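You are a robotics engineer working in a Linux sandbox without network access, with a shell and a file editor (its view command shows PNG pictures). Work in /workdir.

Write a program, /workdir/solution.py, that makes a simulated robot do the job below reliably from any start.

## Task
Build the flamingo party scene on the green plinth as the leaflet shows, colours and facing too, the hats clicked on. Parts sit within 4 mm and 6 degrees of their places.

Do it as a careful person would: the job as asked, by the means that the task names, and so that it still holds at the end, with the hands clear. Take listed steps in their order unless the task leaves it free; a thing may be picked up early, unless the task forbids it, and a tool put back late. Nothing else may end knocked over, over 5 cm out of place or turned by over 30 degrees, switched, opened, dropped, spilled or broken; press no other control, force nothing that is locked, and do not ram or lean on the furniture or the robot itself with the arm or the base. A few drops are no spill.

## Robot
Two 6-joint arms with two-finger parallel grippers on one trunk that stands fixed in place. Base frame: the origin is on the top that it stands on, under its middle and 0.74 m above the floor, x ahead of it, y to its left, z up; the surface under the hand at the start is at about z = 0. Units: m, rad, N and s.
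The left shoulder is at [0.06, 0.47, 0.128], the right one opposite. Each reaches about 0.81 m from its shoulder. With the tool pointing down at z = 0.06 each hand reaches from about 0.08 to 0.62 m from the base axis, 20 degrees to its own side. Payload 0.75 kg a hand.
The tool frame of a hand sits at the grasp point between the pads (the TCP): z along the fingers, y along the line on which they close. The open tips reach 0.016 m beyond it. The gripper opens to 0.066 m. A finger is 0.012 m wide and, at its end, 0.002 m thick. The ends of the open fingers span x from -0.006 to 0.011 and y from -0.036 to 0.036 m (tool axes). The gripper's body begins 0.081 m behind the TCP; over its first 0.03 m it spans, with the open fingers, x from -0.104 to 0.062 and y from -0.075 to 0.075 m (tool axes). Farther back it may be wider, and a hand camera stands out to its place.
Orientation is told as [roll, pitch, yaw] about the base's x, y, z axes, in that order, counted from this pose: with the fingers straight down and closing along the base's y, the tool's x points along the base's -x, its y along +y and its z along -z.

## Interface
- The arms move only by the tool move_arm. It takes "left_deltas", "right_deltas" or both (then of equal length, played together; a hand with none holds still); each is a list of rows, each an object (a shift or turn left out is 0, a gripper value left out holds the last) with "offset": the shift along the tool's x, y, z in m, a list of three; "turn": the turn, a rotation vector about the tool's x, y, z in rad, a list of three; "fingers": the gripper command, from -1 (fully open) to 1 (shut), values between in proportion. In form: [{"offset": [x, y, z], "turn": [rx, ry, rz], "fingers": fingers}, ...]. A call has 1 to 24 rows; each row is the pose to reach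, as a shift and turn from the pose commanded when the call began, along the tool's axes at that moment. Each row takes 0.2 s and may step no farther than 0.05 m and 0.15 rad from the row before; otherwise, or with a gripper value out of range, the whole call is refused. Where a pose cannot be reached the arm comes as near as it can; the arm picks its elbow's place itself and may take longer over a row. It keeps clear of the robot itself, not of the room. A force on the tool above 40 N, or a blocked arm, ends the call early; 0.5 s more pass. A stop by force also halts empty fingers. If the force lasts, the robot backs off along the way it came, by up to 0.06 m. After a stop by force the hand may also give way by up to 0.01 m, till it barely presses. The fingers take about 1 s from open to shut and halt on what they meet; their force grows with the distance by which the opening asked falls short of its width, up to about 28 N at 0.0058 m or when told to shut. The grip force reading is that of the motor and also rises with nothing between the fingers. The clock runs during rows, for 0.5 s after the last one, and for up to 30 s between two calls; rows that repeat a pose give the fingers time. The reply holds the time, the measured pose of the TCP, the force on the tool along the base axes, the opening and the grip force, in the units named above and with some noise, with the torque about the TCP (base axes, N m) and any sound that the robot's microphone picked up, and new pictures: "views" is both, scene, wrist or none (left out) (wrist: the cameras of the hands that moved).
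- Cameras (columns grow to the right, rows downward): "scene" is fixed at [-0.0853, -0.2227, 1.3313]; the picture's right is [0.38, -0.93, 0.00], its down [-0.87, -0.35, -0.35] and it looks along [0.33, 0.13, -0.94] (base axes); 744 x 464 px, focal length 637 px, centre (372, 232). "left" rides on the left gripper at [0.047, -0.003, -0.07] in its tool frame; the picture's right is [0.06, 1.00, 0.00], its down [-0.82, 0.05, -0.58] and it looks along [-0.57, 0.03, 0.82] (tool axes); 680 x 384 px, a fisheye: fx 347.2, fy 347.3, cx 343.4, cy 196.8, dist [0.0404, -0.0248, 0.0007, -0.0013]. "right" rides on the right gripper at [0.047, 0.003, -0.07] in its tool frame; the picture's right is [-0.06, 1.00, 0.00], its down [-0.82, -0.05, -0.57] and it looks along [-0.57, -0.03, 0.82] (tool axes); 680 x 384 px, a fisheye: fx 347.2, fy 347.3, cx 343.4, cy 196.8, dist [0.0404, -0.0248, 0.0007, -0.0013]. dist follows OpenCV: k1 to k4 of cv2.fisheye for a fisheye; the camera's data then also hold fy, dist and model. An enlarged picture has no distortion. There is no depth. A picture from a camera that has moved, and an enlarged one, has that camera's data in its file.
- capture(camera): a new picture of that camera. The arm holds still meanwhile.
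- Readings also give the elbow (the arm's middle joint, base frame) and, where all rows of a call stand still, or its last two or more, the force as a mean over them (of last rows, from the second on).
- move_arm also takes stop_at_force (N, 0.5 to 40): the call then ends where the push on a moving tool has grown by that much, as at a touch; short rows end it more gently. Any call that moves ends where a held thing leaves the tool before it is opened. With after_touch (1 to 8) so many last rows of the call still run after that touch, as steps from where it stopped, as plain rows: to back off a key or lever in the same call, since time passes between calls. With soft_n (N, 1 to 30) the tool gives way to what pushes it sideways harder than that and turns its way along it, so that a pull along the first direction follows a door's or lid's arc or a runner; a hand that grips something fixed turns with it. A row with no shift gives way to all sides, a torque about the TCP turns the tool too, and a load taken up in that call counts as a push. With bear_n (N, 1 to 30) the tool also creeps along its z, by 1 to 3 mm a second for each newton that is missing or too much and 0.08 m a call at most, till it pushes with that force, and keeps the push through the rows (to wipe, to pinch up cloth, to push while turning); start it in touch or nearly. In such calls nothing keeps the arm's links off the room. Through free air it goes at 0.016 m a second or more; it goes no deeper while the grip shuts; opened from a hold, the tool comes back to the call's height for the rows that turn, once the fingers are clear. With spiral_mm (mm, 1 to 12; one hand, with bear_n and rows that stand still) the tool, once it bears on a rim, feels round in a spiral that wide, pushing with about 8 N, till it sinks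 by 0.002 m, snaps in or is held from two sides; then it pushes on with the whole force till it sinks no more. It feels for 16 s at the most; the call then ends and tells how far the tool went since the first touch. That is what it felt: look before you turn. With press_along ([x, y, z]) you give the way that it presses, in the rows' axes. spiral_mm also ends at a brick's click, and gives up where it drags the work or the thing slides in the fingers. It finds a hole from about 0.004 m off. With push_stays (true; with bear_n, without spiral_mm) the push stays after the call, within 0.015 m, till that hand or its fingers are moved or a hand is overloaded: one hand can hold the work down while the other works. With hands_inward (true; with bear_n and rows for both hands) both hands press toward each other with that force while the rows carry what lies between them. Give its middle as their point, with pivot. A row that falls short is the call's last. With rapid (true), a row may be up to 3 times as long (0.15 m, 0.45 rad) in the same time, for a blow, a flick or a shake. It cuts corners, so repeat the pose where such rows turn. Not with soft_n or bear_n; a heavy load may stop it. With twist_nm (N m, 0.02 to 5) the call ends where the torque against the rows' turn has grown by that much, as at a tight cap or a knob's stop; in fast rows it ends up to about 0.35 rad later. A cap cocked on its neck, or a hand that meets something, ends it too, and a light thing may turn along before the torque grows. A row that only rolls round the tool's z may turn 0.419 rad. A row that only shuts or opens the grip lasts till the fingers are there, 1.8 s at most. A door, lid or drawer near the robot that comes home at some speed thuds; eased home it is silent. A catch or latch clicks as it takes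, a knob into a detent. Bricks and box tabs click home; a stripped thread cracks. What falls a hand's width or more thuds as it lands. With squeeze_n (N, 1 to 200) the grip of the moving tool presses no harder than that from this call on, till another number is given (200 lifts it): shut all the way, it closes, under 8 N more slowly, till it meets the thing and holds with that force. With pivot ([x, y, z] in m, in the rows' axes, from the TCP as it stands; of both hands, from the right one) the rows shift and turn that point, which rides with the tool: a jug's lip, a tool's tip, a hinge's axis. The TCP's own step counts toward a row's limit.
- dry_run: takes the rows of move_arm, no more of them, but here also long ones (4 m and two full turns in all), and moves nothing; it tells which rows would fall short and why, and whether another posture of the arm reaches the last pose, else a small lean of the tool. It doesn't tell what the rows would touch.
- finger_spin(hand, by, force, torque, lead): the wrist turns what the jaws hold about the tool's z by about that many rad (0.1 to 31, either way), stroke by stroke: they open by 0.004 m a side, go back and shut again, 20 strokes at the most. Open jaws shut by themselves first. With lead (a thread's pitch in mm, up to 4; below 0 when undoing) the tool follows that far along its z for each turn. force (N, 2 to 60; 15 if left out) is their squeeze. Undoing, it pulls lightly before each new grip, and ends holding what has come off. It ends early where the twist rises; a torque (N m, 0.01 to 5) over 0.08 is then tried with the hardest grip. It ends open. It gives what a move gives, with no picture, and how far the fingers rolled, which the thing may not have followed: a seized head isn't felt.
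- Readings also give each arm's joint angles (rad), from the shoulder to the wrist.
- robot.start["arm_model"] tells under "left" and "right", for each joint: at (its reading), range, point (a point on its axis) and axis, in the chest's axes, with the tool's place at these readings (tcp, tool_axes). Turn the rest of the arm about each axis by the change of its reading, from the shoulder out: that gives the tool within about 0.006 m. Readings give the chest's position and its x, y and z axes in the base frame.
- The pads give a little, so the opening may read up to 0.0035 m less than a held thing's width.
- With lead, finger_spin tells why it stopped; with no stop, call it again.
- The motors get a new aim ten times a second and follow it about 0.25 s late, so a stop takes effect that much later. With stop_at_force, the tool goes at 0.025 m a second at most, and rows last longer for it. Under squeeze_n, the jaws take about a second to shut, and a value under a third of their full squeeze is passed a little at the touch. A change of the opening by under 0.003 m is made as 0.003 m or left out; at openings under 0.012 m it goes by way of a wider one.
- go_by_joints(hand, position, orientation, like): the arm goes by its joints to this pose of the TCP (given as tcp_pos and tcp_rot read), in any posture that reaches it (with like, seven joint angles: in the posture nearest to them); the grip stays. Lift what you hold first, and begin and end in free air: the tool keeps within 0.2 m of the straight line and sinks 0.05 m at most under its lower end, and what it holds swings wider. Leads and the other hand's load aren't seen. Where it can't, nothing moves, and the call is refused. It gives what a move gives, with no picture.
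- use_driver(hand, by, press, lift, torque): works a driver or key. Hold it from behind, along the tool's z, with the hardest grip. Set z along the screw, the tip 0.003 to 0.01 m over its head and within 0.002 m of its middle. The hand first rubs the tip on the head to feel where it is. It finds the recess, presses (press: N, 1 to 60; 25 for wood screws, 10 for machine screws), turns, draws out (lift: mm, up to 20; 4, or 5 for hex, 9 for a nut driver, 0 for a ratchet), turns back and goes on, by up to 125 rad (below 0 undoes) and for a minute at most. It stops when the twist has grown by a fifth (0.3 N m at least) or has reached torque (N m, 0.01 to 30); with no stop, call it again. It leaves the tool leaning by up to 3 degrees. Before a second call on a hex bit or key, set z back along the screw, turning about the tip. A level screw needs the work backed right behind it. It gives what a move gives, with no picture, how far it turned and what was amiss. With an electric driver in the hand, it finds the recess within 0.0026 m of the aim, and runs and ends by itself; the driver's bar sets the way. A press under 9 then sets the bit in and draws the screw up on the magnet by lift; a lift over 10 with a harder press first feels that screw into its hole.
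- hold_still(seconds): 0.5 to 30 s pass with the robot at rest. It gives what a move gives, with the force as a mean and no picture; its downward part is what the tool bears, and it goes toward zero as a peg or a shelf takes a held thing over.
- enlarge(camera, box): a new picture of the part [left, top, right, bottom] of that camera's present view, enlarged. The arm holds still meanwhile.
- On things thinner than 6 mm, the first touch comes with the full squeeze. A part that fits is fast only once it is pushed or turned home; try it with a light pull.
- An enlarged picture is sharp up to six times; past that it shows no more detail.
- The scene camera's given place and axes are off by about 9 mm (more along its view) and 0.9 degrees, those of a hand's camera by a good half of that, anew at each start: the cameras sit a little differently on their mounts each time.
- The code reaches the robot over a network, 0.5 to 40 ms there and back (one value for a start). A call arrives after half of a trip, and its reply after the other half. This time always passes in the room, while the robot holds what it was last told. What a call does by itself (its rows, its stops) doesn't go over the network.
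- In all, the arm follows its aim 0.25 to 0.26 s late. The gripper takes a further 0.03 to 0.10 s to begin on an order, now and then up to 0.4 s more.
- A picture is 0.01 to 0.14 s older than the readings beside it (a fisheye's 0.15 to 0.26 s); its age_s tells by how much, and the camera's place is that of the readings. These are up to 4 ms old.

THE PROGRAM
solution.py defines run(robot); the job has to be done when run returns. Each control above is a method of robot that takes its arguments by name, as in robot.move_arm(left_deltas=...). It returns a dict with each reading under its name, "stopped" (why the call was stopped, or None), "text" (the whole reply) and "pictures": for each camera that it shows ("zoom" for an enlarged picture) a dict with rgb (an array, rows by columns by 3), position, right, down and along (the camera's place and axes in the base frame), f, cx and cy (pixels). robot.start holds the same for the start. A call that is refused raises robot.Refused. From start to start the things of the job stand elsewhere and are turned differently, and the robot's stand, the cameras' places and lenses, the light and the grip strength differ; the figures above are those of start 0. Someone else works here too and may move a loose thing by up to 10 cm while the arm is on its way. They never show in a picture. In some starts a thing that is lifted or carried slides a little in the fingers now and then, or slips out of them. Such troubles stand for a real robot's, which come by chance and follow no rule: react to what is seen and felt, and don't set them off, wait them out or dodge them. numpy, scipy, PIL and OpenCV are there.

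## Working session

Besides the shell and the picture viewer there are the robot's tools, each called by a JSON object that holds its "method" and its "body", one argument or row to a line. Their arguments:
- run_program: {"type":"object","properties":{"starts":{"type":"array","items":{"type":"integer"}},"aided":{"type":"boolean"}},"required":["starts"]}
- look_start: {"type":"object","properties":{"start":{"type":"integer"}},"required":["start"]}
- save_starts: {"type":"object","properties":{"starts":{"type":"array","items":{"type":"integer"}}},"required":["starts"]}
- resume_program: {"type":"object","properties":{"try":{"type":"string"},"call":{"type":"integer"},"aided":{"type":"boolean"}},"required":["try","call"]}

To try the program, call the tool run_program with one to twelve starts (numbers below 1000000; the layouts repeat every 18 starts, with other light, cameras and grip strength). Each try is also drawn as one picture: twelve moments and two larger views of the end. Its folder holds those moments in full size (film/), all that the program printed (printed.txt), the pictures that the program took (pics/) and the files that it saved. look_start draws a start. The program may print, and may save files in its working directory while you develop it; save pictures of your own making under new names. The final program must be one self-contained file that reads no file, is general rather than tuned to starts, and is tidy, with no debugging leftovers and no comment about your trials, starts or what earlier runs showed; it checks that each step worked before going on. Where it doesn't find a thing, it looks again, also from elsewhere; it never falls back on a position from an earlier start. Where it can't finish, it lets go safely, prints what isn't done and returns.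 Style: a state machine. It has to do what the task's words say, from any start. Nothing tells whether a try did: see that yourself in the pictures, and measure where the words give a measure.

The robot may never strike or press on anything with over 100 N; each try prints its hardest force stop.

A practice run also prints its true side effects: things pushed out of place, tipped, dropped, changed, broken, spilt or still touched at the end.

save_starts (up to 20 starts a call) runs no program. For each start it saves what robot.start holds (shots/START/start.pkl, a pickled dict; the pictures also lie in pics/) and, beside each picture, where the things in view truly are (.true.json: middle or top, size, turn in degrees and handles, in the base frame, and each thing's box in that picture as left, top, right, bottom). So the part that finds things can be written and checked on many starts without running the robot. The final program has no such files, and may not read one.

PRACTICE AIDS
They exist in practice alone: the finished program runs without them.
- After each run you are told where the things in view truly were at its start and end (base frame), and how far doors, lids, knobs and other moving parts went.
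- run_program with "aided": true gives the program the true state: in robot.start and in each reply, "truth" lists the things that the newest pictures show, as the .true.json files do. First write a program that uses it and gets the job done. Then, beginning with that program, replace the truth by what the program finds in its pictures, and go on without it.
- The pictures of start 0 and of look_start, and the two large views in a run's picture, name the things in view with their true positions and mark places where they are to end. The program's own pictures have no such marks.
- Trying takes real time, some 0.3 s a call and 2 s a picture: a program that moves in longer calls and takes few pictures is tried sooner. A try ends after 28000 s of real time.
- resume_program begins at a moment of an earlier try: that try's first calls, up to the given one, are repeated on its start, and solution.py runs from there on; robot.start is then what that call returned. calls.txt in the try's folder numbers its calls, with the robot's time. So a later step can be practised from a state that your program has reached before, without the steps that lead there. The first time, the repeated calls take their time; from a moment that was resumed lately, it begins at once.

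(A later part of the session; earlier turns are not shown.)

View /workdir/viz/a.png

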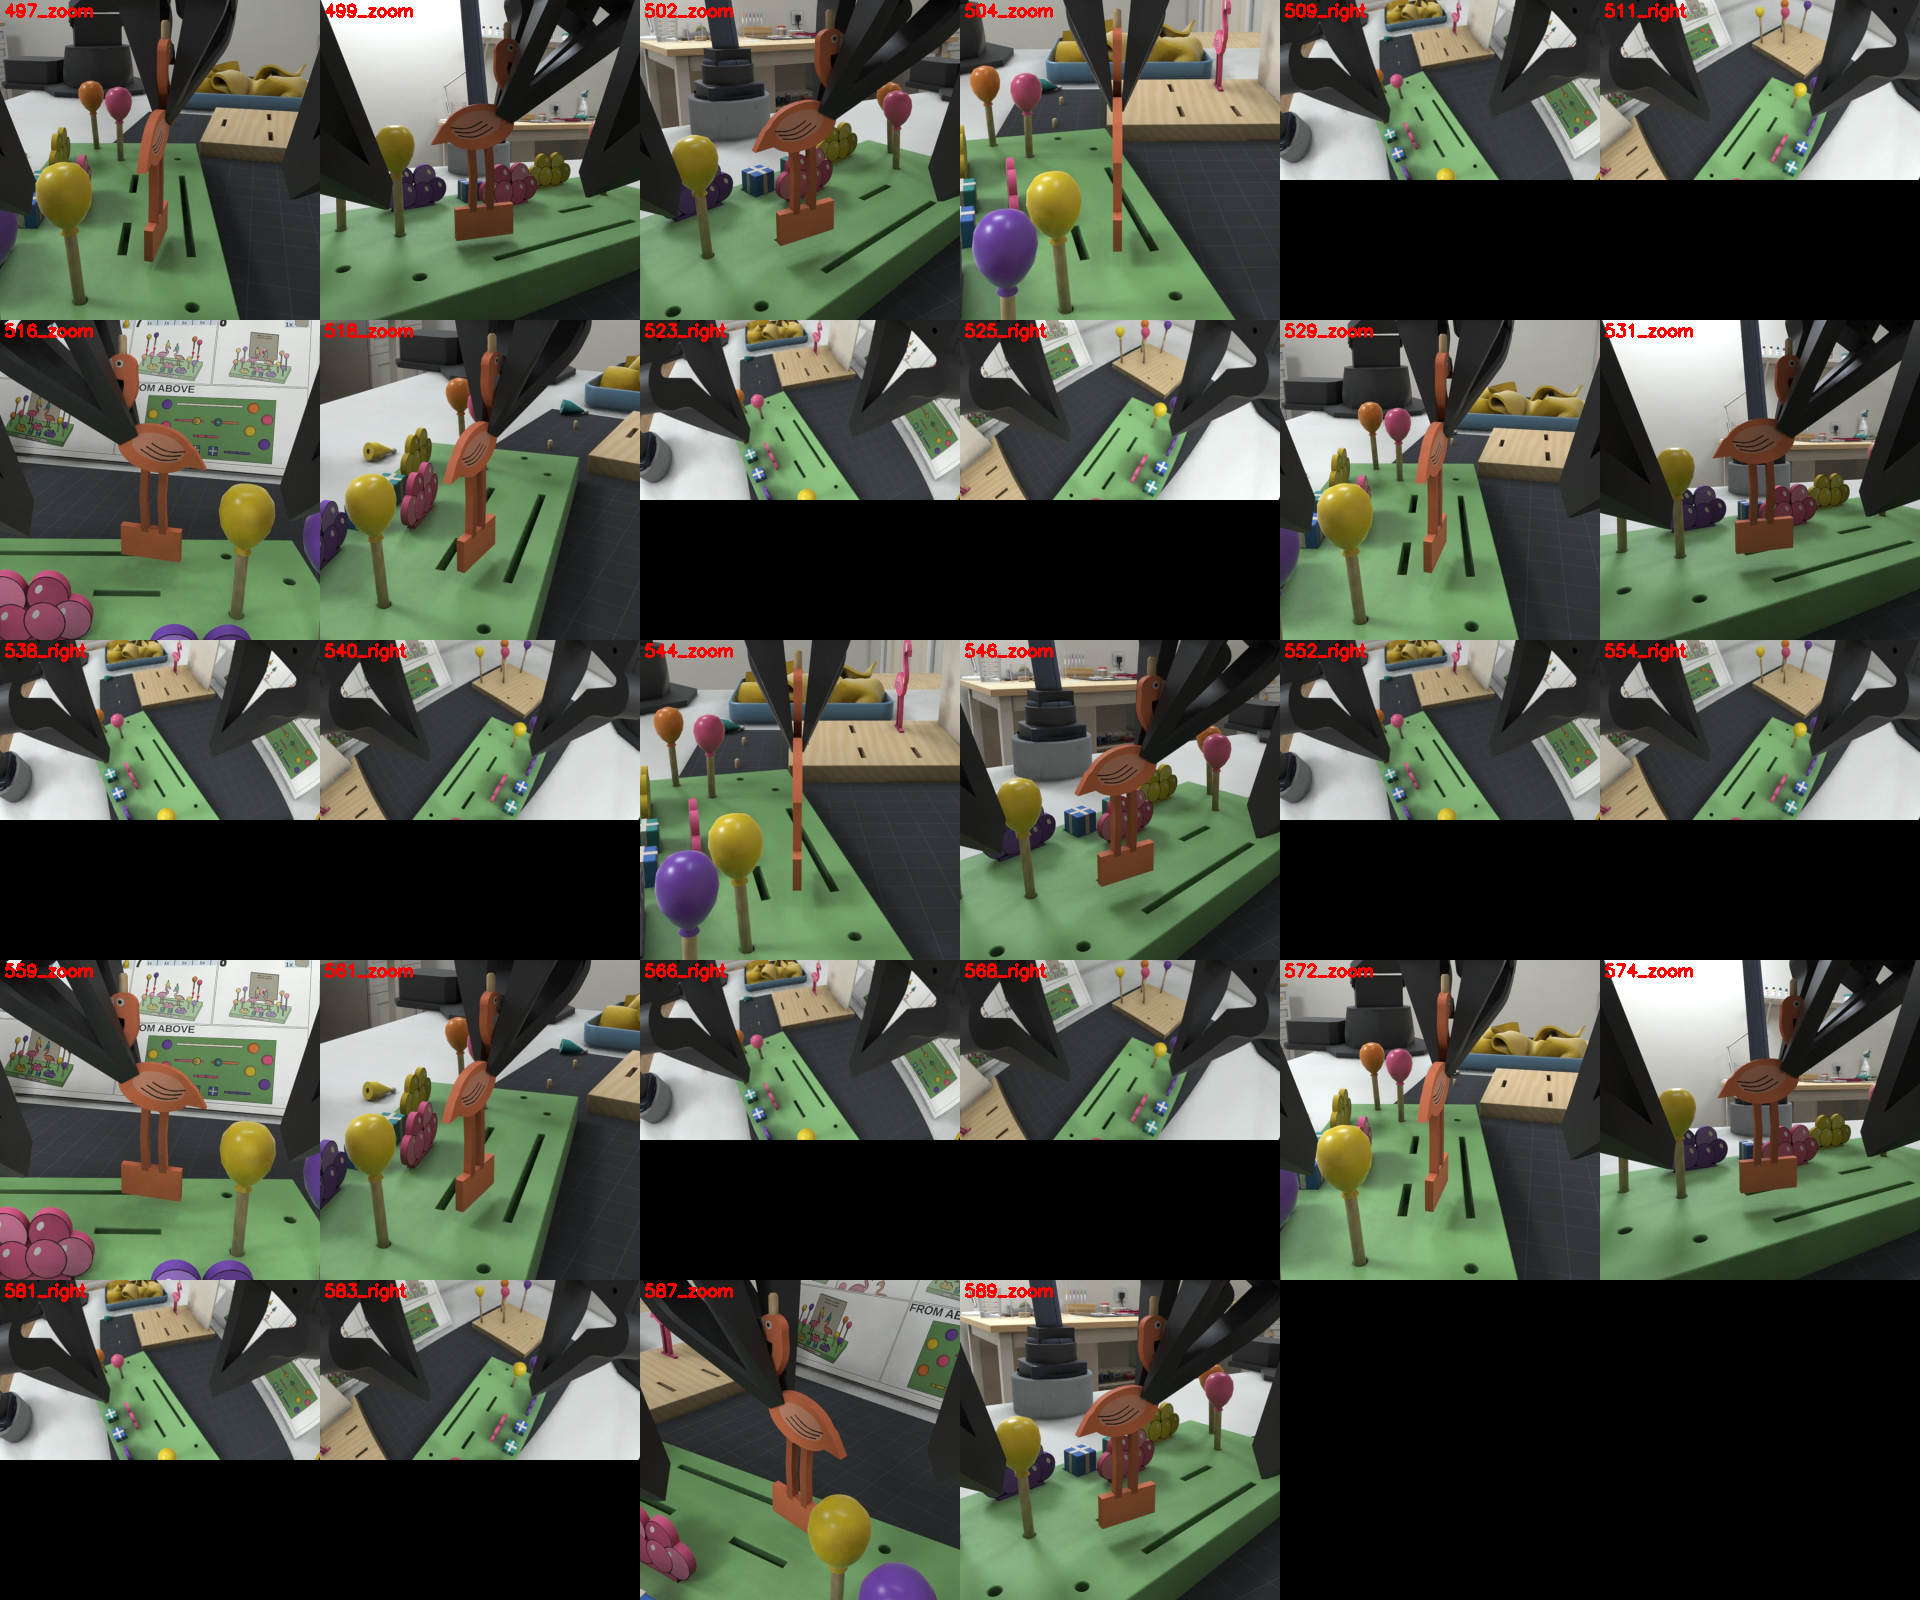

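```bash
cd /workdir && cat src/e_plinth.py src/h_scene.py
```

```text
# --------------------------------------------- the plinth, and calibration on it
# Plinth frame: middle of its top, x to its back, y to the left as seen from its front.

PLINTH_HALF = np.array([62, 126]) * MM
PLINTH_TOP = 26 * MM
SLOTS = np.array([[-46, 62, 2.4, 15.5], [-46, -62, 2.4, 15.5], [-18, 0, 2.4, 15.5], [12, 36, 2.4, 15.5],
                  [12, -34, 2.4, 15.5], [46, 0, 2.4, 50.5], [-46, 17, 8.75, 8.75], [-46, -17, 8.75, 8.75]]) * MM
HOLES = np.array([[-26, 110], [-2, 82], [-2, -82], [-26, -110], [22, 112], [44, 85], [44, -85], [22, -112]]) * MM
HOLE_RADIUS = 2.9 * MM
# The corners at the open fingers' ends that a hand's own camera sees, in the tool frame.
FINGER_CORNERS = np.array([[7.8, -33.3, 16], [-2, -33.3, 16], [7.8, 33.3, 16], [-2, 33.3, 16]]) * MM


def plinth_rims():
    """Points on the rims of the plinth's top, with the directions that lead onto the top."""
    points, onto = [], []
    for x, y, *half in np.r_[SLOTS, [[0, 0, *PLINTH_HALF]]]:
        outer = half[0] == PLINTH_HALF[0]
        for k, sign in itertools.product((0, 1), (-1, 1)):
            count = int(half[1 - k] / (2.5 * MM) if outer else np.clip(half[1 - k] / (0.7 * MM), 6, 32))
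            across, along = np.eye(3)[k] * sign, np.eye(3)[1 - k]
            for t in np.linspace(-1, 1, count + 2)[1:-1]:
                points.append([x, y, 0] + across * half[k] + along * t * half[1 - k])
                onto.append(-across if outer else across)
    for (x, y), outward in itertools.product(HOLES, heading(np.arange(24) * 15 * DEG)):
        points.append([x, y, 0] + HOLE_RADIUS * outward)
        onto.append(outward)
    return np.array(points), np.array(onto)


RIMS, ONTO_TOP = plinth_rims()


def scan_lines(view, pixels, normals, reach):
    """The colours along each pixel's normal, at half-pixel steps."""
    steps = np.arange(-reach - 3, reach + 3.1, 0.5)
    along = normals[:, None, ::-1] * [1, -1]
    line = pixels[:, None] + steps[:, None] * normals[:, None]
    return steps, sum(view.sample(line + k * along) for k in (-0.7, 0, 0.7)) / 3


def strongest(steps, strength, score):
    """Where along each line the score peaks, to a fraction of a step, and that step's index."""
    i = np.argmax(score[:, 6:-6], 1) + 6
    a, b, c = (strength[np.arange(len(i)), i + k] for k in (-1, 0, 1))
    return steps[i] + 0.5 * np.clip(0.5 * (a - c) / np.minimum(a - 2 * b + c, -1e-9), -1, 1), i, (b >= a) & (b >= c)


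def image_normals(view, points, tangents, outward, T=None):
    pixels = view.project(points, T)
    normals = unit((view.project(points + 1e-4 * tangents, T) - pixels)[:, ::-1] * [1, -1])
    side = np.sum((view.project(points + 1e-4 * outward, T) - pixels) * normals, 1)
    return pixels, normals * np.where(side < 0, -1, 1)[:, None]


def find_rims(view, T, reach, usable):
    """The rims as seen by a camera at about T in the plinth frame."""
    points, onto = RIMS[usable], ONTO_TOP[usable]
    pixels, normals = image_normals(view, points, np.cross(onto, Z), onto, T)
    steps, colours = scan_lines(view, pixels, normals, reach)
    rise = 2 * ndimage.gaussian_filter1d(colours[..., 1], 1.5, axis=1, order=1)
    green = is_paint(colours, "green")
    shift, i, peaked = strongest(steps, rise, rise * np.roll(green, -4, 1))
    n = np.arange(len(i))
    good = peaked & (rise[n, i] > 4) & green[n, i + 4] & view.inside(pixels, reach + 3)
    return points[good], (pixels + shift[:, None] * normals)[good], normals[good]


def robust_fit(residuals, size, scale, prior=None, rounds=4):
    """Small parameters that null the residuals; also their information and the residuals left."""
    x = np.zeros(size)
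    prior = prior or (lambda v: v)
    for _ in range(rounds):
        r, p = residuals(x), prior(x)
        J = np.stack([residuals(x + d) - r for d in 1e-6 * np.eye(size)], 1) / 1e-6
        P = np.stack([prior(x + d) - p for d in 1e-6 * np.eye(size)], 1) / 1e-6
        weighted = J.T / (scale ** 2 + r ** 2)
        information = weighted @ J + P.T @ P
        x = x - np.linalg.solve(information, weighted @ r + P.T @ p)
    return x, information, residuals(x)


def fit_camera(view, T, reaches, usable, slack):
    """Refines the camera's pose T in the plinth frame; slack is how far off that may be."""
    guess = T
    for reach in reaches:
        points, pixels, normals = find_rims(view, T, reach, usable)
        x, information, left = robust_fit(
            lambda v: np.sum((view.project(points, T @ from_twist(v)) - pixels) * normals, 1), 6, reach / 5,
            lambda v: to_twist(inv(guess) @ T @ from_twist(v)) / slack)
        T = T @ from_twist(x)
    return T, information, int(np.sum(np.abs(left) < 0.35 * reach))


def top_map(view, T, half=(0.13, 0.19)):
    """The view redrawn in the plane z = 0 as seen from T, one pixel to a millimetre."""
    x, y = np.meshgrid(*(np.arange(-h, h, MM) for h in half), indexing="ij")
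    pixels = view.project(np.dstack([x, y, 0 * x]), T)
    return view.sample(pixels) * view.inside(pixels, 0)[..., None]


def match_openings(view, T):
    """Pairs the dark spots in the green with the plinth's openings: a score and a better T."""
    rgb = top_map(view, T)
    green = is_paint(rgb, "green")
    if green.sum() < 8000:
        return 0, T
    green &= rgb[..., 1] > 0.75 * np.median(rgb[green, 1])
    contours, tree = cv2.findContours(green.astype("u1"), cv2.RETR_CCOMP, cv2.CHAIN_APPROX_NONE)
    spots = np.array([c[:, 0, ::-1].mean(0) - np.array(green.shape) / 2 for c, links in zip(contours, tree[0])
                      if links[3] >= 0 and cv2.contourArea(c) > 15]).reshape(-1, 2)[:40] * MM
    if len(spots) < 6:
        return 0, T
    model = np.r_[SLOTS[:, :2], HOLES]
    turned = model @ turn(2, np.arange(-0.14, 0.15, 0.02))[:, :2, :2]
    offsets = spots[:, None] - turned[:, None]
    best, distances = 0, None
    for offset in offsets:
        trials = norm(offset - offset.reshape(-1, 1, 1, 2), axis=-1)
        scores = np.exp(-(trials.min(2) / (5 * MM)) ** 2).sum(1)
        if scores.max() > best:
            best, distances = scores.max(), trials[scores.argmax()]
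    paired = distances.min(1) < 9 * MM
    points = np.pad(model[distances.argmin(1)[paired]], ((0, 0), (0, 1)))
    pixels = view.project(np.pad(spots[paired], ((0, 0), (0, 1))), T)
    x = robust_fit(lambda v: (view.project(points, T @ from_twist(v)) - pixels).ravel(), 6, 2.0,
                   lambda v: v / 0.04, rounds=8)[0]
    return best, T @ from_twist(x)


def rough_plinth(views):
    """The plinth's pose from the green patches of its size; its front shows in its openings."""
    found = []
    for view in views:
        green = (view.paints & bit("green") > 0).astype("u1")
        contours = cv2.findContours(green, cv2.RETR_EXTERNAL, cv2.CHAIN_APPROX_NONE)[0]
        for contour in sorted(contours, key=len)[-3:]:
            outline = view.at_height(contour[:, 0], PLINTH_TOP)[:, :2].astype("f4")
            middle, size, angle = cv2.minAreaRect(outline)
            misfit = norm(np.sort(size) - 2 * PLINTH_HALF)
            found.append((misfit, middle, (angle + 90 * (size[0] > size[1])) * DEG, view))
    found = [f for f in sorted(found, key=lambda f: f[0])[:3] if f[0] < 0.05]
    if not found:
        raise Setback("the green plinth was not seen")
    guesses = [pose((*middle, PLINTH_TOP)) @ turn(2, angle + flip)
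               for _, middle, angle, _ in found for flip in (0, np.pi)]
    return max(guesses, key=lambda P: sum(match_openings(f[3], inv(P) @ f[3].T)[0] for f in found))


def find_fingers(arm, views):
    """The fingers are what stays dark in all of a hand's views. Gives FINGER_CORNERS' pixels."""
    brightest = np.max([view.rgb[..., 0] for view in views if view.arm is arm], 0).astype("f4")
    arm.blind = cv2.dilate((brightest < np.percentile(brightest, [10, 85]).mean()).astype("u1"), np.ones((5, 5)))
    large = cv2.resize(brightest, None, fx=4, fy=4, interpolation=cv2.INTER_CUBIC)
    expected = to_pixels(arm.lens, apply(inv(arm.mount), FINGER_CORNERS)).reshape(2, 2, 2)
    corners = []
    for (u, v), inward in zip((4 * expected.mean(1)).astype(int), (1, -1)):
        patch = large[v - 240:v + 240, u - 280:u + 280]
        labels = ndimage.label(patch < np.percentile(patch, [3, 60]).mean())[0]
        spots = np.argwhere(labels == np.bincount(labels[labels > 0]).argmax())[:, ::-1] + [u - 280, v - 240]
        for direction in ((0.7 * inward, -0.7), (inward, 0.07)):
            corners.append((spots[np.argsort(spots @ direction)[-6:]].mean(0) + 0.5) / 4 - 0.5)
    return np.array(corners)


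def calibrate(arms, views):
    """Finds the arms' joint offsets, camera mounts and bases, and the plinth's pose, from the views."""
    for arm in arms:
        arm.gains = white_balance([view.lens["rgb"] for view in views if view.arm is arm])
    for view in views:
        view.develop()
    first = rough_plinth(views)
    corners = {arm: find_fingers(arm, views) for arm in arms}
    per_arm = np.r_[15, 8, 8, 40, 30, 40, [4] * 3, [6] * 3, 1.5, 1.5, 1, 6, 6, 1]
    spread = np.r_[per_arm, per_arm, 50, 50, 0.3, 0.3, 0.3, 200] / 1000
    sightings = []

    def adopt(x):
        for arm, own in zip(arms, x[:-6].reshape(2, 3, 6)):
            foot = pose(SHOULDERS[arm.side])
            arm.offsets, arm.mount = own[0], arm.given_mount @ from_twist(own[1])
            arm.base = foot @ from_twist(own[2]) @ inv(foot)
        return first @ from_twist(x[-6:])

    def residuals(x):
        plinth = adopt(x)
        result = [x / spread]
        for arm in arms:
            result.append(2 * (to_pixels(arm.lens, apply(inv(arm.mount), FINGER_CORNERS)) - corners[arm]).ravel())
            own = [s for s in sightings if s[0].arm is arm]
            if own:
                cameras = arm.tool_at([s[0].reading + arm.offsets for s in own]) @ arm.mount
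                errors = to_twist(inv(plinth @ [s[1] for s in own]) @ cameras)
                result += [s[2] @ error for s, error in zip(own, errors)]
        return np.concatenate(result)

    x = np.zeros(len(spread))
    for rough in (True, False):
        plinth, sightings = adopt(x), []
        for view in views:
            view.place()
            T = inv(plinth) @ view.T
            score, T = match_openings(view, T) if rough else (np.inf, T)
            if score > 5:
                T, information, count = fit_camera(view, T, (4, 3, 2), view.covers(RIMS, T), 0.02)
                if count > 200:
                    doubt = inv(information) + np.diag(np.repeat([0.2 * MM, 0.0006], 3) ** 2)
                    sightings.append((view, T, inv(np.linalg.cholesky(doubt))))
        x = least_squares(residuals, x, loss="soft_l1", f_scale=2, x_scale=spread, max_nfev=25).x
    if min(sum(s[0].arm is arm for s in sightings) for arm in arms) < 4:
        raise Setback("the plinth was seen too seldom to calibrate on")
    plinth = adopt(x)
    for view in views:
        view.place()
    return plinth


# ---------------------------------------------------------------- the scene

MAT_TOP, RACK_TOP, CLUTTER_TOP = 6 * MM, 22 * MM, 75 * MM


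def votes(views, points, *paints):
    """How many views cover each point, and how many of them show each of the paints there."""
    counts = np.zeros((1 + len(paints),) + points.shape[:-1], "u1")
    for view in views:
        shown = view.covers(points) & (norm(points - view.eye, axis=-1) < 0.5)
        bits = view.lookup(points, view.paints)
        counts += np.array([shown] + [shown & (bits & paint > 0) for paint in paints])
    return counts


def blocks(mask, cell, corner, top, least_area, trim=1):
    """Boxes that stand on the table under the mask's large patches."""
    mask = cv2.morphologyEx(mask.astype("u1"), cv2.MORPH_CLOSE, np.ones((3, 3)))
    mask = cv2.morphologyEx(mask, cv2.MORPH_OPEN, np.ones((11, 11)))
    found = [np.zeros((0, 16))]
    for contour in cv2.findContours(mask, cv2.RETR_EXTERNAL, cv2.CHAIN_APPROX_NONE)[0]:
        if cv2.contourArea(contour) * cell ** 2 > least_area:
            points = contour[:, 0, ::-1] * cell + corner
            angle = cv2.minAreaRect(points.astype("f4"))[2] * DEG
            low, high = np.percentile(points @ turn(2, angle)[:2, :2], (trim, 100 - trim), axis=0)
            T = turn(2, angle) @ pose(np.r_[(low + high) / 2, top / 2])
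            found.append(box(T, np.r_[high - low + cell, top] / 2))
    return np.vstack(found)


def find_leaflet(views, plinth):
    """The leaning plane behind the plinth in which the views agree on the leaflet's green drawings."""
    across, up = combinations(np.arange(-0.3, 0.3, 0.008), np.arange(0.03, 0.36, 0.008))
    sheet = np.c_[0 * up, across, up]
    views = [view for view in views if view.T[:3, 2] @ plinth[:3, 0] > 0.1]

    def plane(foot, lean):
        return plinth @ pose((foot, 0, -PLINTH_TOP)) @ turn(1, lean)

    def agreement(place):
        seen, green = votes(views, apply(plane(*place), sheet), bit("green")).astype(float)
        return np.sum(green * (green - 1)) / (np.sum(green * (seen - 1)) + 100)

    best = max(itertools.product(np.arange(0.14, 0.32, 0.02), np.arange(0.1, 0.6, 0.15)), key=agreement)
    for step in (0.01, 0.005):
        best = max((np.add(best, (i * step, j * step * 8)) for i in (-1, 0, 1) for j in (-1, 0, 1)), key=agreement)
    seen, green = votes(views, apply(plane(*best), sheet), bit("green"))
    drawn = across[(green > 1) & (green > 0.5 * seen)]
    left, right = (drawn.max() + 0.05, drawn.min() - 0.05) if len(drawn) > 50 else (0.3, -0.3)
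    return box(plane(*best) @ pose((0.05, (left + right) / 2, 0.2)), (0.052, (left - right) / 2, 0.22))


class Scene:
    """What is known about the table: the plinth, the furniture and the parts."""

    def __init__(self, plinth, views):
        self.plinth, self.parts = plinth, kit()
        cell, corner = 2.5 * MM, np.array([0.08, -0.5])
        x, y = np.meshgrid(np.arange(0.08, 0.6, cell), np.arange(-0.5, 0.5, cell), indexing="ij")
        self.leaflet = find_leaflet(views, plinth)
        table = np.dstack([x, y, 0 * x])
        in_front = (table - self.leaflet[0, :3]) @ self.leaflet[0, 3:12:3] < -0.055
        seen, dark, white = votes(views, table + MAT_TOP * Z, bit("dark"), bit("white"))
        self.mat = blocks((seen > 0) & (white < 0.5 * seen) & (dark > white) & in_front, cell, corner, MAT_TOP, 0.04)
        seen, wood, ground = votes(views, table + RACK_TOP * Z, bit("wood"), bit("dark") | bit("green"))
        self.racks = blocks((wood > 0.3 * seen) & (ground < 0.15 * seen) & (wood > 1), cell, corner, RACK_TOP, 0.008, 9)
        seen, cloth = votes(views, table + 0.04 * Z, bit("yellow") | bit("blue") | bit("teal"))
        clutter = blocks(cloth > 0.4 * seen, cell, corner, CLUTTER_TOP, 0.004)
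        clutter[:, 12:14] += 0.006
        room = [box(pose((1.72, 0, 0)), (1, 2, 2)), capsule(0 * Z, 1.3 * Z, 0.055)]
        room += [box(pose((0, y, 0)), (2, 1, 2)) for y in (-1.63, 1.63)]
        room += [box(pose(foot * [1, 1, 0]), (0.1, 0.1, 0.03)) for foot in SHOULDERS.values()]
        self.surroundings = np.vstack([self.leaflet, clutter, *room])

    @property
    def floors(self):
        slab = box(self.plinth @ pose(-PLINTH_TOP / 2 * Z), (*PLINTH_HALF, PLINTH_TOP / 2))
        return np.vstack([box(pose(-0.1 * Z), (2, 2, 0.1)), self.mat, self.racks, slab])

    @property
    def furniture(self):
        return np.r_[self.floors, self.surroundings]

    def find_studs(self, views):
        """The small wooden studs that stand on the mat."""
        for mat in self.mat:
            x, y = np.meshgrid(*(np.arange(0.02 - half, half - 0.02, 1.5 * MM) for half in mat[12:14]), indexing="ij")
            points = apply(pose(mat[:3], mat[3:12].reshape(3, 3)), np.dstack([x, y, 0 * x + 7 * MM]))
            seen, wood = votes(views, points, bit("wood"))
            clear = gaps(np.r_[self.floors[2:], self.things()], points) > 8 * MM
            labels, count = ndimage.label((wood > 0.4 * seen) & (wood > 1) & clear)
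            for stud in (points[labels == k + 1] for k in range(count)):
                if 6 < len(stud) < 30 and np.ptp(stud, axis=0).max() < 9 * MM:
                    ends = stud.mean(0) + np.outer((-4, 3), MM * Z)
                    self.surroundings = np.r_[self.surroundings, capsule(*ends, 2 * MM)]

    def things(self, *without):
        """The parts that are known to be somewhere, as obstacles."""
        return np.vstack([np.zeros((0, 16))] + [moved(part.T, part.shape.boxes) for part in self.parts
                                                if part.T is not None and part not in without])

    def obstacles(self, *without):
        return np.r_[self.furniture, self.things(*without)]

    def mouth(self, part):
        return (part.bearer.T if part.bearer else self.plinth) @ part.seat

    def goal(self, part):
        return self.mouth(part) @ pose(-part.shape.depth * Z)

    def in_seat(self, part, T):
        """Whether a part at the pose T is down in its seat, the right way round. A bearer may have swayed."""
        off = inv(self.goal(part)) @ T
        return bool(norm(off[:2, 3]) < (10 if part.bearer else 4) * MM and abs(off[2, 3]) < 3 * MM
                    and off[2, 2] > np.cos(9 * DEG) and (part.shape.turns != 1 or off[0, 0] > 0.9))

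    def sits_right(self, part, T):
        """The same, and that a hat has clicked on and a top-heavy part doesn't lean too far."""
        middle = apply(inv(self.goal(part)) @ T, part.shape.height / 2 * Z)[0]
        leans = part.shape.top_heavy and norm(middle[:2]) > 3.75 * MM
        return self.in_seat(part, T) and not leans and (part.clicked or part.bearer is None)

    def grounded(self, part):
        """The part's pose, lifted out of the floor where it was seen a little too low."""
        sunk = -gaps(self.floors, apply(part.T, part.shape.corners)).min()
        return shifted(part.T, sunk * Z) if 0 < sunk < 4 * MM else part.T

    def could_rest(self, shape, poses, leeway):
        """Whether a part at each pose would touch something below without lying in it."""
        balls = apply(poses, shape.balls[:, :3])
        clear = gaps(self.floors, balls, shape.balls[:, 3], 0.05)
        plugged = (poses[..., 2, 2] > 0.97) & (np.abs(poses[..., 2, 3] - 14 * MM) < 8 * MM + leeway)
        return plugged | ((clear.min(-1) > -leeway) & (clear.min(-1) < leeway + 0.012))

    def try_pose(self, part, T, views):
        """The pose near T in which the part looks most like the views, and how much it does."""
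        heart = apply(T, part.shape.heart)[0]
        others = self.obstacles(part, *(p for p in self.parts if p.T is not None and norm(p.heart - heart) < 0.012))
        views = [view for view in views if view.sees(heart + 0.008 * unit(view.eye - heart), others)]
        views = sorted(views, key=lambda view: view.pixel_size(heart))[:7]
        if len(views) < 2:
            return 0.0, T
        T = fit_outline(part, T, views, others, (7, 4, 3), (5 * MM, 0.07)).T
        fit = fit_outline(part, T, views, others, (2.5, 1.5))
        return likeness(part, fit.T, views, others) * fit.support, fit.T

    def try_poses(self, part, poses, views, leeway=4 * MM):
        """The best that comes of the likeliest few of the poses."""
        best = (0.0, None)
        scores = likeness(part, poses, views, self.floors) + 0.3 * (poses[:, 2, 2] > 0.99)
        for _ in range(4):
            if scores.max(initial=0) < max(0.55, best[0]):
                break
            first = poses[scores.argmax()]
            score, T = self.try_pose(part, first, views)
            if score > best[0] and self.could_rest(part.shape, T, leeway):
                best = score, T
            alike = [0, 2] if part.shape.turns == 1 else [2]
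            scores[(np.sum(poses[:, :3, alike] * first[:3, alike], 1) > np.cos(20 * DEG)).all(1)
                   & (norm(poses[:, :3, 3] - first[:3, 3], axis=1) < 0.012 + part.shape.height * (len(alike) == 1))] = 0
        return best

    def try_at(self, part, spot, views):
        poses = resting_poses(part.shape, spot)
        views = sorted((view for view in views if view.covers(spot)), key=lambda view: view.pixel_size(spot))[:9]
        best = self.try_poses(part, poses[self.could_rest(part.shape, poses, 7 * MM)], views)
        if part.handled and part.shape.turns == 1 and best[0] < 0.75:
            return self.try_tumbled(part, spot, views, best)
        return best

    def try_tumbled(self, part, spot, views, best):
        """A fallen flat part may lie any way, and a roundish one is easily fitted at a wrong turn."""
        trials = [best, self.try_poses(part, tumbled_poses(part, spot, views, self.floors), views, 15 * MM)]
        score, T = max(trials, key=lambda trial: trial[0])
        if 0.3 < score < 0.75:
            middle = pose(part.shape.height / 2 * Z)
            turned = T @ middle @ turn(0, np.arange(20, 360, 20) * DEG) @ inv(middle)
            trials += [self.try_pose(part, T, views) for T in turned]
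        return max(trials, key=lambda trial: trial[0])

    def try_in_racks(self, part, views):
        """The backdrop has no telling colour: it is looked for standing anywhere in a rack."""
        poses = [np.zeros((0, 4, 4))]
        for rack, k in itertools.product(self.racks, (0, 1)):
            x, y = combinations(np.arange(-rack[12 + k], rack[12 + k], 0.005), np.arange(-0.02, 0.021, 0.005))
            foot = pose((*rack[:2], RACK_TOP - part.shape.depth), rack[3:12].reshape(3, 3))
            poses.append(foot @ turn(2, k * np.pi / 2) @ pose(np.c_[x, y, 0 * x]))
        return self.try_poses(part, np.concatenate(poses), views)

    def find(self, parts, views):
        """Looks for the parts in the views. Those that aren't found are left without a pose."""
        before = {part: part.T for part in parts if part.T is not None}
        for part in parts:
            part.lose()
        for colour in sorted({part.colour for part in parts}, key=list(PAINTS).index):
            wanted = [part for part in parts if part.colour == colour]
            unlike = [part for part in self.parts if part.colour != colour]
            trials = [(*self.try_pose(part, before[part], views), part) for part in wanted if part in before]
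            trials += [(*self.try_pose(part, self.goal(part), views), part) for part in wanted
                       if part.handled and (part.bearer is None or part.bearer.seated)]
            if colour == "pale":
                trials += [(*self.try_in_racks(part, views), part) for part in wanted]
            else:
                spots = [spot for spot in find_spots(colour, views, self.furniture)
                         if gaps(self.things(*unlike), spot) > 3 * MM]
                trials += [(*self.try_at(part, spot, views), part) for part in wanted for spot in spots]
            for score, T, part in sorted(trials, key=lambda trial: -trial[0]):
                if score > 0 and part.T is None and gaps(self.things(*unlike), apply(T, part.shape.heart)) > 2 * MM:
                    if score > (0.22 if part in before and norm((T - before[part])[:3, 3]) < 6 * MM else 0.35):
                        part.T = self.tidied(part.shape, T, views)
                        log("found", str(part), float(score), 1000 * part.heart, part.T[:3, 2])
                    elif part.lost_at is None:
                        part.lost_at = apply(T, part.shape.heart)[0]

    def tidied(self, shape, T, views):
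        """Of the poses with the same outline: a lying round part's level one, or the one that faces right."""
        if shape.turns == 0:
            return pose(T[:3, 3], frame(T[:3, 2], -Z if T[2, 2] < 0.95 else X))
        backwards = (shape.kind == "bunch" and T[:3, 0] @ self.plinth[:3, 0] < 0
                     or shape.kind == "backdrop" and not shows_text(T, views))
        return T @ turn(2, np.pi * backwards)

    def move_plinth(self, plinth):
        for part in self.parts:
            if part.seated:
                part.T = plinth @ inv(self.plinth) @ part.T
        self.plinth = plinth

    def find_plinth(self, views):
        """Finds the plinth by its rims where it was; else where it takes in most of the green in the views."""
        if self.register(views) == len(views):
            return True
        cell, before, best = 2 * MM, self.plinth, (0, self.plinth)
        x, y = np.meshgrid(np.arange(-0.18, 0.18, cell), np.arange(-0.25, 0.25, cell), indexing="ij")
        for T in self.plinth @ turn(2, np.arange(-30, 31, 2) * DEG):
            seen, green = votes(views, apply(T, np.dstack([x, y, 0 * x])), bit("green"))
            greenness = (green > 1) * (green / np.maximum(seen, 1))
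            filled = ndimage.uniform_filter(greenness, np.round(2 * PLINTH_HALF / cell))
            i = filled.argmax()
            best = max(best, (filled.max(), T @ pose((x.flat[i], y.flat[i], 0))), key=lambda b: b[0])
        self.move_plinth(best[1])
        found = self.register(views, 0.55) == len(views)
        if not found:
            self.move_plinth(before)
        return found

    def register(self, views, share=0.3):
        """Follows the plinth's small shifts by its rims, and sets the views' poses by them.
        Tells in how many of the views that share of the rims was found."""
        things, cameras = self.things() + 1.5 * MM * np.eye(16)[15], {}
        for view in views:
            rims = apply(self.plinth, RIMS)
            usable = view.sees(rims + 0.5 * MM * Z, things)
            if usable.sum() > 20:
                size = view.pixel_size(rims[usable]).mean()
                reaches = [int(np.clip(reach * MM / size, 2, 50)) for reach in (7, 3.5, 2, 1, 0.5)]
                T, _, count = fit_camera(view, inv(self.plinth) @ view.T, reaches, usable,
                                         np.repeat([3 * MM, 0.006], 3))
                if count > max(16, share * usable.sum()):
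                    cameras[view] = T
        if cameras:
            drift = np.mean([to_twist(inv(self.plinth) @ view.T @ inv(T)) for view, T in cameras.items()], 0)
            self.move_plinth(self.plinth @ from_twist(drift * [1, 1, 0, 0, 0, 1]))
        for view, T in cameras.items():
            view.T, view.play = self.plinth @ T, 0.15 * MM
        return len(cameras)

    def register_on(self, bearer, views):
        """The same on a seated part: finds just how it stands, and sets the views' poses by it."""
        fit = fit_outline(bearer, bearer.T, views, self.obstacles(bearer), (6, 4, 3, 1.5, 0.7))
        log("bearer", float(fit.support), 1000 * to_twist(inv(bearer.T) @ fit.T), 1000 * fit.shifts.ravel())
        if fit.support > 0.4:
            bearer.T = fit.T
            for view, shift in zip(views, fit.shifts):
                view.T, view.play = shifted(view.T, -shift), 0.15 * MM
        return len(views) * (fit.support > 0.4)
```

```bash
cd /workdir && cat exp/full.py rec.py build.py && cat lg.py sb.py tr.py
```

```text
RESUME=None
def main(robot):
    if RESUME: job,name=restore(RESUME,robot);state=getattr(job,name);[a.read(robot.start) for a in job.arms]
    else: job=Job(robot);state=job.survey
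    while state:
        try: state=step(job,state,robot)
        except Setback as s:
            log('!! SETBACK',s);state=job.after(s)
        except (ValueError, IndexError, cv2.error) as e:
            log('!! SETBACK EXC',repr(e),traceback.format_exc());state=job.after(Setback(f"a reckoning failed: {e}"))
        if job.setbacks>25 and state and not job.finishing: state=job.finish
    if job.scene: save((job,'choose',CALLS[0]),'s%04d_end.pkl'%CALLS[0]);log('END setbacks %.1f'%job.setbacks)
    job.report()
import pickle, time, traceback, copy, os
LOG=[];CALLS=[0]
def pack(o):
    o=dict(o)
    if 'pictures' in o: o['pictures']={c:{**p,'rgb':np.zeros(0)} for c,p in o['pictures'].items()}
    return o
class Rec:
    def __init__(s,r): s.r=r; s.start=r.start; s.Refused=r.Refused; s.tag=''
    def __getattr__(s,n):
        def f(**kw):
            CALLS[0]+=1
            o=getattr(s.r,n)(**kw); LOG.append((n,kw,pack(o),s.tag)); s.t=o.get('t',s.__dict__.get('t',0)); return o
        return f
def log(*a): print(*[round(x,3) if isinstance(x,float) else x for x in a],file=open('dev.txt','a'))
class Pk(pickle.Pickler):
    def persistent_id(s,o):
        if isinstance(o,Rec): return ('robot',)
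        if isinstance(o,type) and globals().get(o.__name__) is o and o.__module__==Rec.__module__: return ('class',o.__name__)
    def reducer_override(s,o):
        if type(o).__module__==Rec.__module__ and not isinstance(o,type):
            d=dict(o.__dict__)
            if isinstance(o,View):
                d['lens']={**d['lens'],'rgb':cv2.imencode('.jpg',np.ascontiguousarray(d['lens']['rgb'],'u1'),[1,97])[1]};del d['rgb'],d['paints']
            if isinstance(o,Arm): d['reply']=pack(d['reply']);d['lens']={**d['lens'],'rgb':np.zeros(d['lens']['rgb'].shape[:2]+(0,))}
            return object.__new__,(type(o),),d
        return NotImplemented
def save(o,f):
    with open(f,'wb') as h: Pk(h).dump(o)
def restore(f,robot):
    class U(pickle.Unpickler):
        def persistent_load(s,p): return robot if p[0]=='robot' else globals()[p[1]]
    job,name,calls=U(open(f,'rb')).load()
    for v in job.views: v.lens['rgb']=cv2.imdecode(v.lens['rgb'],1);v.develop()
    for p,n in zip(job.scene.parts,kit()): p.shape,p.seat,p.colour=n.shape,n.seat,n.colour
    CALLS[0]=calls
    return job,name
def step(job,state,robot):
    """runs one state, logging and saving"""
    robot.tag=state.__name__;t=time.process_time()
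    if job.scene is not None: save((job,state.__name__,CALLS[0]),'s%04d_%s.pkl'%(CALLS[0],state.__name__))
    log('==',CALLS[0],state.__name__,job.part,'t=%.0f cpu=%.0f'%(robot.__dict__.get('t',0),t))
    return state()
def run(robot):
    np.set_printoptions(precision=2,suppress=True,linewidth=200)
    try: main(Rec(robot))
    except Exception: log(traceback.format_exc()); print(traceback.format_exc()[-600:])
    finally: pickle.dump(LOG,open('log.pkl','wb'))
import glob,sys,re
def lib(): return ''.join(open(f).read() for f in sorted(glob.glob('/workdir/src/*.py')))
if __name__=='__main__':
    open('/workdir/lib.py','w').write(lib())
    if len(sys.argv)>1:
        if sys.argv[1]=='final': text=re.sub(r'(?m)^ *log\(.*\n','',lib()).rstrip()+'\n'
        else: text=lib().rstrip()+'\n\n\n'+open('/workdir/rec.py').read()+'\n\n'+open(sys.argv[1]).read()
        open('/workdir/solution.py','w').write(text)
import sys,re
run,s,lo,hi=map(int,sys.argv[1:5]);on=False
for l in open('runs/%03d_start%d/dev.txt'%(run,s)):
    if l.startswith('=='): on=lo<=int(l.split()[1])<=hi;l=re.sub(r' cpu=.*','',l)
    if on and (len(sys.argv)>5 or not l.startswith('   hover')): print(re.sub(r' +',' ',l.rstrip())[:210])
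import sys,glob,re,collections
run=int(sys.argv[1])
for d in sorted(glob.glob('runs/%03d_start*'%run),key=lambda d:int(d.split('start')[1])):
    if len(sys.argv)>2 and d.split('start')[1] not in sys.argv[2:]: continue
    out=[];last=None
    for l in open(d+'/dev.txt'):
        if l.startswith('=='): last=l.split()
        if l.startswith('!!'):
            m=(last[2],re.sub(r'\(the readings.*|; the commanded.*','',l[11:].strip())[:110])
            if out and out[-1][1]==m: out[-1][2]+=1
            else: out.append([last[1],m,1])
    print('---',d)
    for c,m,n in out: print('  ',c,m[0],'|',m[1].replace('the ',''),'x%d'%n if n>1 else '')
import sys,pickle
run,s,word,lo=sys.argv[1:5]
L=pickle.load(open('runs/%03d_start%s/log.pkl'%(int(run),s),'rb'));seen=set()
for i,(n,k,o,t) in enumerate(L,1):
    for th in o.get('truth',[]):
        v=(th['name'],tuple(th['centre']),th.get('tilt'),th.get('yaw'))
        if word in th['name'] and v not in seen and i>=int(lo): print(i,t,*v)
        seen.add(v)
```

```bash
cd /workdir && cat src/c_camera.py src/d_arm.py
```

```text
# ----------------------------------------------------------------- cameras

def camera_pose(picture):
    u, _, v = np.linalg.svd(np.c_[picture["right"], picture["down"], picture["along"]])
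    return pose(picture["position"], u @ v)


def to_pixels(lens, points):
    """Pixels of points given in the camera's own frame."""
    if "dist" not in lens:
        return lens["f"] * points[..., :2] / np.maximum(points[..., 2:], 1e-3) + [lens["cx"], lens["cy"]]
    r = norm(points[..., :2], axis=-1) + 1e-12
    angle = np.arctan2(r, points[..., 2])
    bent = angle * np.polyval([*lens["dist"][::-1], 1], np.minimum(angle, 1.3) ** 2)
    return (bent / r)[..., None] * points[..., :2] * [lens["f"], lens["fy"]] + [lens["cx"], lens["cy"]]


def to_rays(lens, pixels):
    """Directions in the camera's own frame that the pixels look along."""
    d = (np.asarray(pixels, float) - [lens["cx"], lens["cy"]]) / [lens["f"], lens.get("fy", lens["f"])]
    if "dist" in lens:
        angle = bent = norm(d, axis=-1) + 1e-12
        for _ in range(5):
            angle = bent / np.polyval([*lens["dist"][::-1], 1], angle ** 2)
        d = d * (np.tan(angle) / bent)[..., None]
    return unit(np.concatenate([d, np.ones(d.shape[:-1] + (1,))], -1))


# Each paint's ranges of hue (degrees), saturation and brightness; a second set is for the paint in glare.
PAINTS = {"yellow": [(39, 68, 0.48, 1, 55, 999), (49, 66, 0.3, 1, 205, 999)],
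          "teal": [(150, 191, 0.36, 1, 35, 999)],
          "purple": [(248, 305, 0.27, 1, 40, 999)],
          "pink": [(312, 365, 0.3, 1, 55, 999)],
          "orange": [(5, 35, 0.5, 1, 55, 999), (8, 26, 0.4, 1, 150, 999)],
          "blue": [(193, 242, 0.4, 1, 45, 999)],
          "green": [(76, 138, 0.2, 1, 45, 999)],
          "wood": [(18, 48, 0.22, 0.5, 65, 999)],
          "stick": [(18, 68, 0.22, 0.53, 50, 999), (30, 62, 0.13, 0.5, 215, 999)],
          "pale": [(5, 365, 0, 0.3, 75, 999)],
          "white": [(5, 365, 0, 0.24, 105, 999)],
          "dark": [(5, 365, 0, 0.3, 0, 100)]}


def paint_table():
    """For each colour a number with one bit for each of the paints that it may be."""
    colours = np.stack(combinations(*[np.arange(1.5, 256, 4)] * 3), -1).astype("f4")
    hsv = cv2.cvtColor(colours[:, None], cv2.COLOR_RGB2HSV)
    hsv[hsv[..., 0] < 5, 0] += 360
    bits = np.zeros(len(hsv), "u2")
    for i, ranges in enumerate(map(np.array, PAINTS.values())):
        bits[((hsv >= ranges[:, ::2]) & (hsv <= ranges[:, 1::2])).all(2).any(1)] |= 1 << i
    return bits.reshape(64, 64, 64)


PAINT_TABLE = paint_table()


def paints_of(rgb):
    return PAINT_TABLE[tuple(np.moveaxis(rgb.astype("u1") // 4, -1, 0))]


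def bit(paint):
    return 1 << list(PAINTS).index(paint)


def is_paint(rgb, paint):
    return paints_of(rgb) & bit(paint) > 0


def white_balance(pictures):
    """Gains for red, green and blue that turn the bright, nearly grey things in the pictures grey."""
    rgb = np.reshape([picture[::4, ::4] for picture in pictures], (-1, 3)).astype("f4")
    brightest = rgb.max(1)
    rgb = rgb[(brightest > np.percentile(brightest, 70)) & (rgb.min(1) > 0.74 * brightest) & (brightest < 254)]
    return np.array([205, 204, 200]) / np.median(rgb, 0) if len(rgb) > 500 else np.ones(3)


class View:
    """A picture from a hand's camera. Its pose follows that arm's latest calibration."""

    def __init__(self, arm, picture):
        self.arm, self.lens = arm, picture
        self.size = np.array(np.shape(picture["rgb"])[1::-1])
        self.reading = inverse(arm.side, camera_pose(picture) @ inv(arm.given_mount))
        self.robot_boxes, self.other_tool = arm.other.boxes(), arm.other.tool
        if arm.opening < OPEN - 3 * MM:
            self.robot_boxes = np.r_[self.robot_boxes, moved(arm.tool, finger_boxes(arm.opening))]
        self.play = 1 * MM      # how far things may lie from where this view shows them
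        self.place()
        self.develop()

    def place(self):
        self.T = self.arm.tool_at(self.reading + self.arm.offsets) @ self.arm.mount

    def develop(self):
        self.rgb = np.clip(self.lens["rgb"] * self.arm.gains.astype("f4"), 0, 255).astype("u1")
        self.paints = paints_of(cv2.blur(self.rgb, (3, 3)) if self.lens["f"] > 600 else self.rgb)

    def carried(self, tool):
        """This view, moved along with the other hand to that tool pose."""
        view = copy.copy(self)
        view.T = tool @ inv(self.other_tool) @ self.T
        return view

    @property
    def eye(self):
        return self.T[:3, 3]

    def project(self, points, T=None):
        T = self.T if T is None else T
        return to_pixels(self.lens, (points - T[:3, 3]) @ T[:3, :3])

    def rays(self, pixels):
        return to_rays(self.lens, pixels) @ self.T[:3, :3].T

    def at_height(self, pixels, z):
        rays = self.rays(pixels)
        return self.eye + rays * (z - self.eye[2]) / np.minimum(rays[..., 2:], -1e-3)

    def pixel_size(self, points):
        return norm(points - self.eye, axis=-1) / self.lens["f"]

    def inside(self, pixels, border=2):
        return ((pixels > border) & (pixels < self.size - 1 - border)).all(-1)

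    def covers(self, points, T=None):
        """Whether the points are in the picture and not behind the hand's own open fingers."""
        T = self.T if T is None else T
        return self.inside(self.project(points, T)) & self.arm.in_sight((points - T[:3, 3]) @ T[:3, :3])

    def sees(self, points, obstacles):
        return self.covers(points) & ~hidden(np.r_[obstacles, self.robot_boxes], self.eye, points)

    def lookup(self, points, image):
        """The image's values where the points show."""
        pixels = np.round(self.project(points)).astype(int).clip(0, self.size - 1)
        return image[pixels[..., 1], pixels[..., 0]]

    def sample(self, pixels):
        flat = pixels.reshape(-1, 2).astype("f4")
        rows = np.pad(flat, ((0, -len(flat) % 256 or 256), (0, 0))).reshape(-1, 256, 2)
        values = cv2.remap(self.rgb, rows, None, cv2.INTER_LINEAR, borderMode=cv2.BORDER_REPLICATE)
        return values.reshape(-1, 3)[:len(flat)].reshape(pixels.shape[:-1] + (3,)).astype("f4")


# -------------------------------------------------------------------- arms

class Arm:
    """One arm. Its joint angles q are the true ones: the readings plus calibrated offsets."""

    def __init__(self, robot, side):
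        self.robot, self.side, self.other = robot, side, None
        self.lens = robot.start["pictures"][side]
        self.given_mount = inv(forward(side, read_joints(robot.start, side))[2]) @ camera_pose(self.lens)
        self.mount, self.offsets, self.base = self.given_mount, np.zeros(6), np.eye(4)
        self.blind = np.zeros(self.lens["rgb"].shape[:2], "u1")
        self.gains = white_balance([self.lens["rgb"]])
        self.aim = None     # the commanded joint angles, while they are known
        self.heard_snap = False
        self.read(robot.start)

    @property
    def q(self):
        return self.reading + self.offsets

    @property
    def tool(self):
        return self.tool_at(self.q)

    def tool_at(self, q):
        return self.base @ forward(self.side, q)[2]

    def joints_for(self, T):
        return inverse(self.side, inv(self.base) @ T)

    def read(self, reply):
        self.reading = read_joints(reply, self.side)
        self.opening = reply[self.side + "_grip_width"]
        self.reply = reply

    def call(self, control, **arguments):
        try:
            reply = getattr(self.robot, control)(**arguments)
        except self.robot.Refused as refusal:
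            raise Setback(f"{control} was refused: {refusal}") from refusal
        self.read(reply)
        self.other.read(reply)
        self.heard_snap |= bool(re.search("heard:.*(snap|click)", reply["text"]))
        return reply

    def anchor(self):
        """Rows count from the commanded pose; this call makes that pose a known one."""
        aim = self.reading + friction_lag(self.side, self.reading, 0)
        T = forward(self.side, aim)[2]
        angles = Rotation.from_matrix(T[:3, :3] @ FINGERS_DOWN).as_euler("xyz")
        self.call("go_by_joints", hand=self.side, position=T[:3, 3].tolist(), orientation=angles.tolist(),
                  like=list(self.reply[self.side + "_joint angles"]))
        self.aim = aim

    def aim_for(self, q, way):
        return q - self.offsets + friction_lag(self.side, q, way)

    def steps(self, a, b, pace=1.0):
        """Aims from a to b, as far apart as rows may be."""
        for n in itertools.count(1):
            aims = np.linspace(a, b, n + 1)
            T = forward(self.side, aims)[2]
            shift, spin = norm(to_twist(inv(T[:-1]) @ T[1:]).reshape(-1, 2, 3), axis=2).max(0)
            if shift < 0.048 * pace and spin < 0.145 * pace:
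                return list(aims[1:])

    def move(self, rows):
        """One call of rows. If the arm is stopped on the way, the commanded poses are lost."""
        aim, self.aim = self.aim, None
        reply = self.call("move_arm", **{self.side + "_deltas": rows})
        if reply["stopped"] or "out of reach" in reply["text"]:
            self.other.aim = None
            raise Setback(f"the {self.side} arm was stopped: {reply['stopped'] or 'out of reach'}")
        self.aim = aim

    def send(self, aims):
        """Plays the aims as rows, which count from the commanded pose."""
        while len(aims):
            twists = to_twist(inv(forward(self.side, self.aim)[2]) @ forward(self.side, aims[:24])[2])
            count = np.argmax(np.r_[norm(twists[:, 3:], axis=1) > 2.4, True])
            self.move([{"offset": twist[:3].tolist(), "turn": twist[3:].tolist()} for twist in twists[:count]])
            self.aim, aims = aims[count - 1], aims[count:]

    def follow(self, *legs, pace=1.0, hold=1):
        """Moves through legs of joint angles, pausing after each so as not to cut the corner."""
        if self.aim is None:
            self.anchor()
        aims, start = [self.aim], self.q
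        for leg in map(np.atleast_2d, legs):
            for q in leg:
                aims += self.steps(aims[-1], self.aim_for(q, np.clip((q - start) / 0.005, -1, 1)), pace)
            aims, start = aims + aims[-1:], leg[-1]
        self.send(aims[1:-1] + aims[-1:] * hold)

    def grip(self, opening):
        """Opens the fingers so wide; 0 shuts them with all their force."""
        self.move([{"fingers": float(np.clip(1 - 2 * opening / OPEN, -1, 1))}] * 2)

    def in_sight(self, points):
        """Whether points, given in the camera's frame, show beside the open fingers."""
        size = np.array(self.blind.shape[::-1])
        pixels = np.round(to_pixels(self.lens, points)).astype(int)
        within = pixels.clip(0, size - 1)
        return (pixels == within).all(-1) & (self.blind[within[..., 1], within[..., 0]] == 0)

    def look(self):
        return View(self, self.robot.capture(camera=self.side)["pictures"][self.side])

    def zoom(self, points):
        """An enlarged picture that holds the points."""
        pixels = to_pixels(self.lens, apply(inv(self.tool @ self.mount), points))
        size = np.array(self.lens["rgb"].shape[1::-1])
        half = np.clip(np.ptp(pixels, axis=0).max() / 2, 57, size[1] / 2)
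        middle = np.clip((pixels.min(0) + pixels.max(0)) / 2, half, size - half)
        frame_box = [int(v) for v in np.r_[middle - half, middle + half]]
        return View(self, self.robot.enlarge(camera=self.side, box=frame_box)["pictures"]["zoom"])

    def sighting(self, target, azimuth, elevation, distance, roll=0.0, above=0.25):
        """Joint angles from which the camera sees the target, so far above the picture's middle."""
        eye = pose(target - heading(azimuth, -elevation) * np.asarray(distance)[..., None])
        level = pose(axes=np.c_[Y, Z, X])
        camera = eye @ turn(2, azimuth) @ turn(1, elevation) @ level @ turn(2, roll) @ turn(0, -above)
        return self.joints_for(camera @ inv(self.mount))

    def boxes(self, q=None):
        """This arm as obstacles."""
        elbow, wrist, tool = forward(self.side, self.q if q is None else q)
        shoulder = SHOULDERS[self.side]
        return np.vstack([capsule(shoulder * [1, 1, 0], shoulder, 0.07), capsule(shoulder, elbow, 0.06),
                          capsule(elbow, wrist, 0.045), moved(self.base @ tool, hand_boxes(self.opening))])
```

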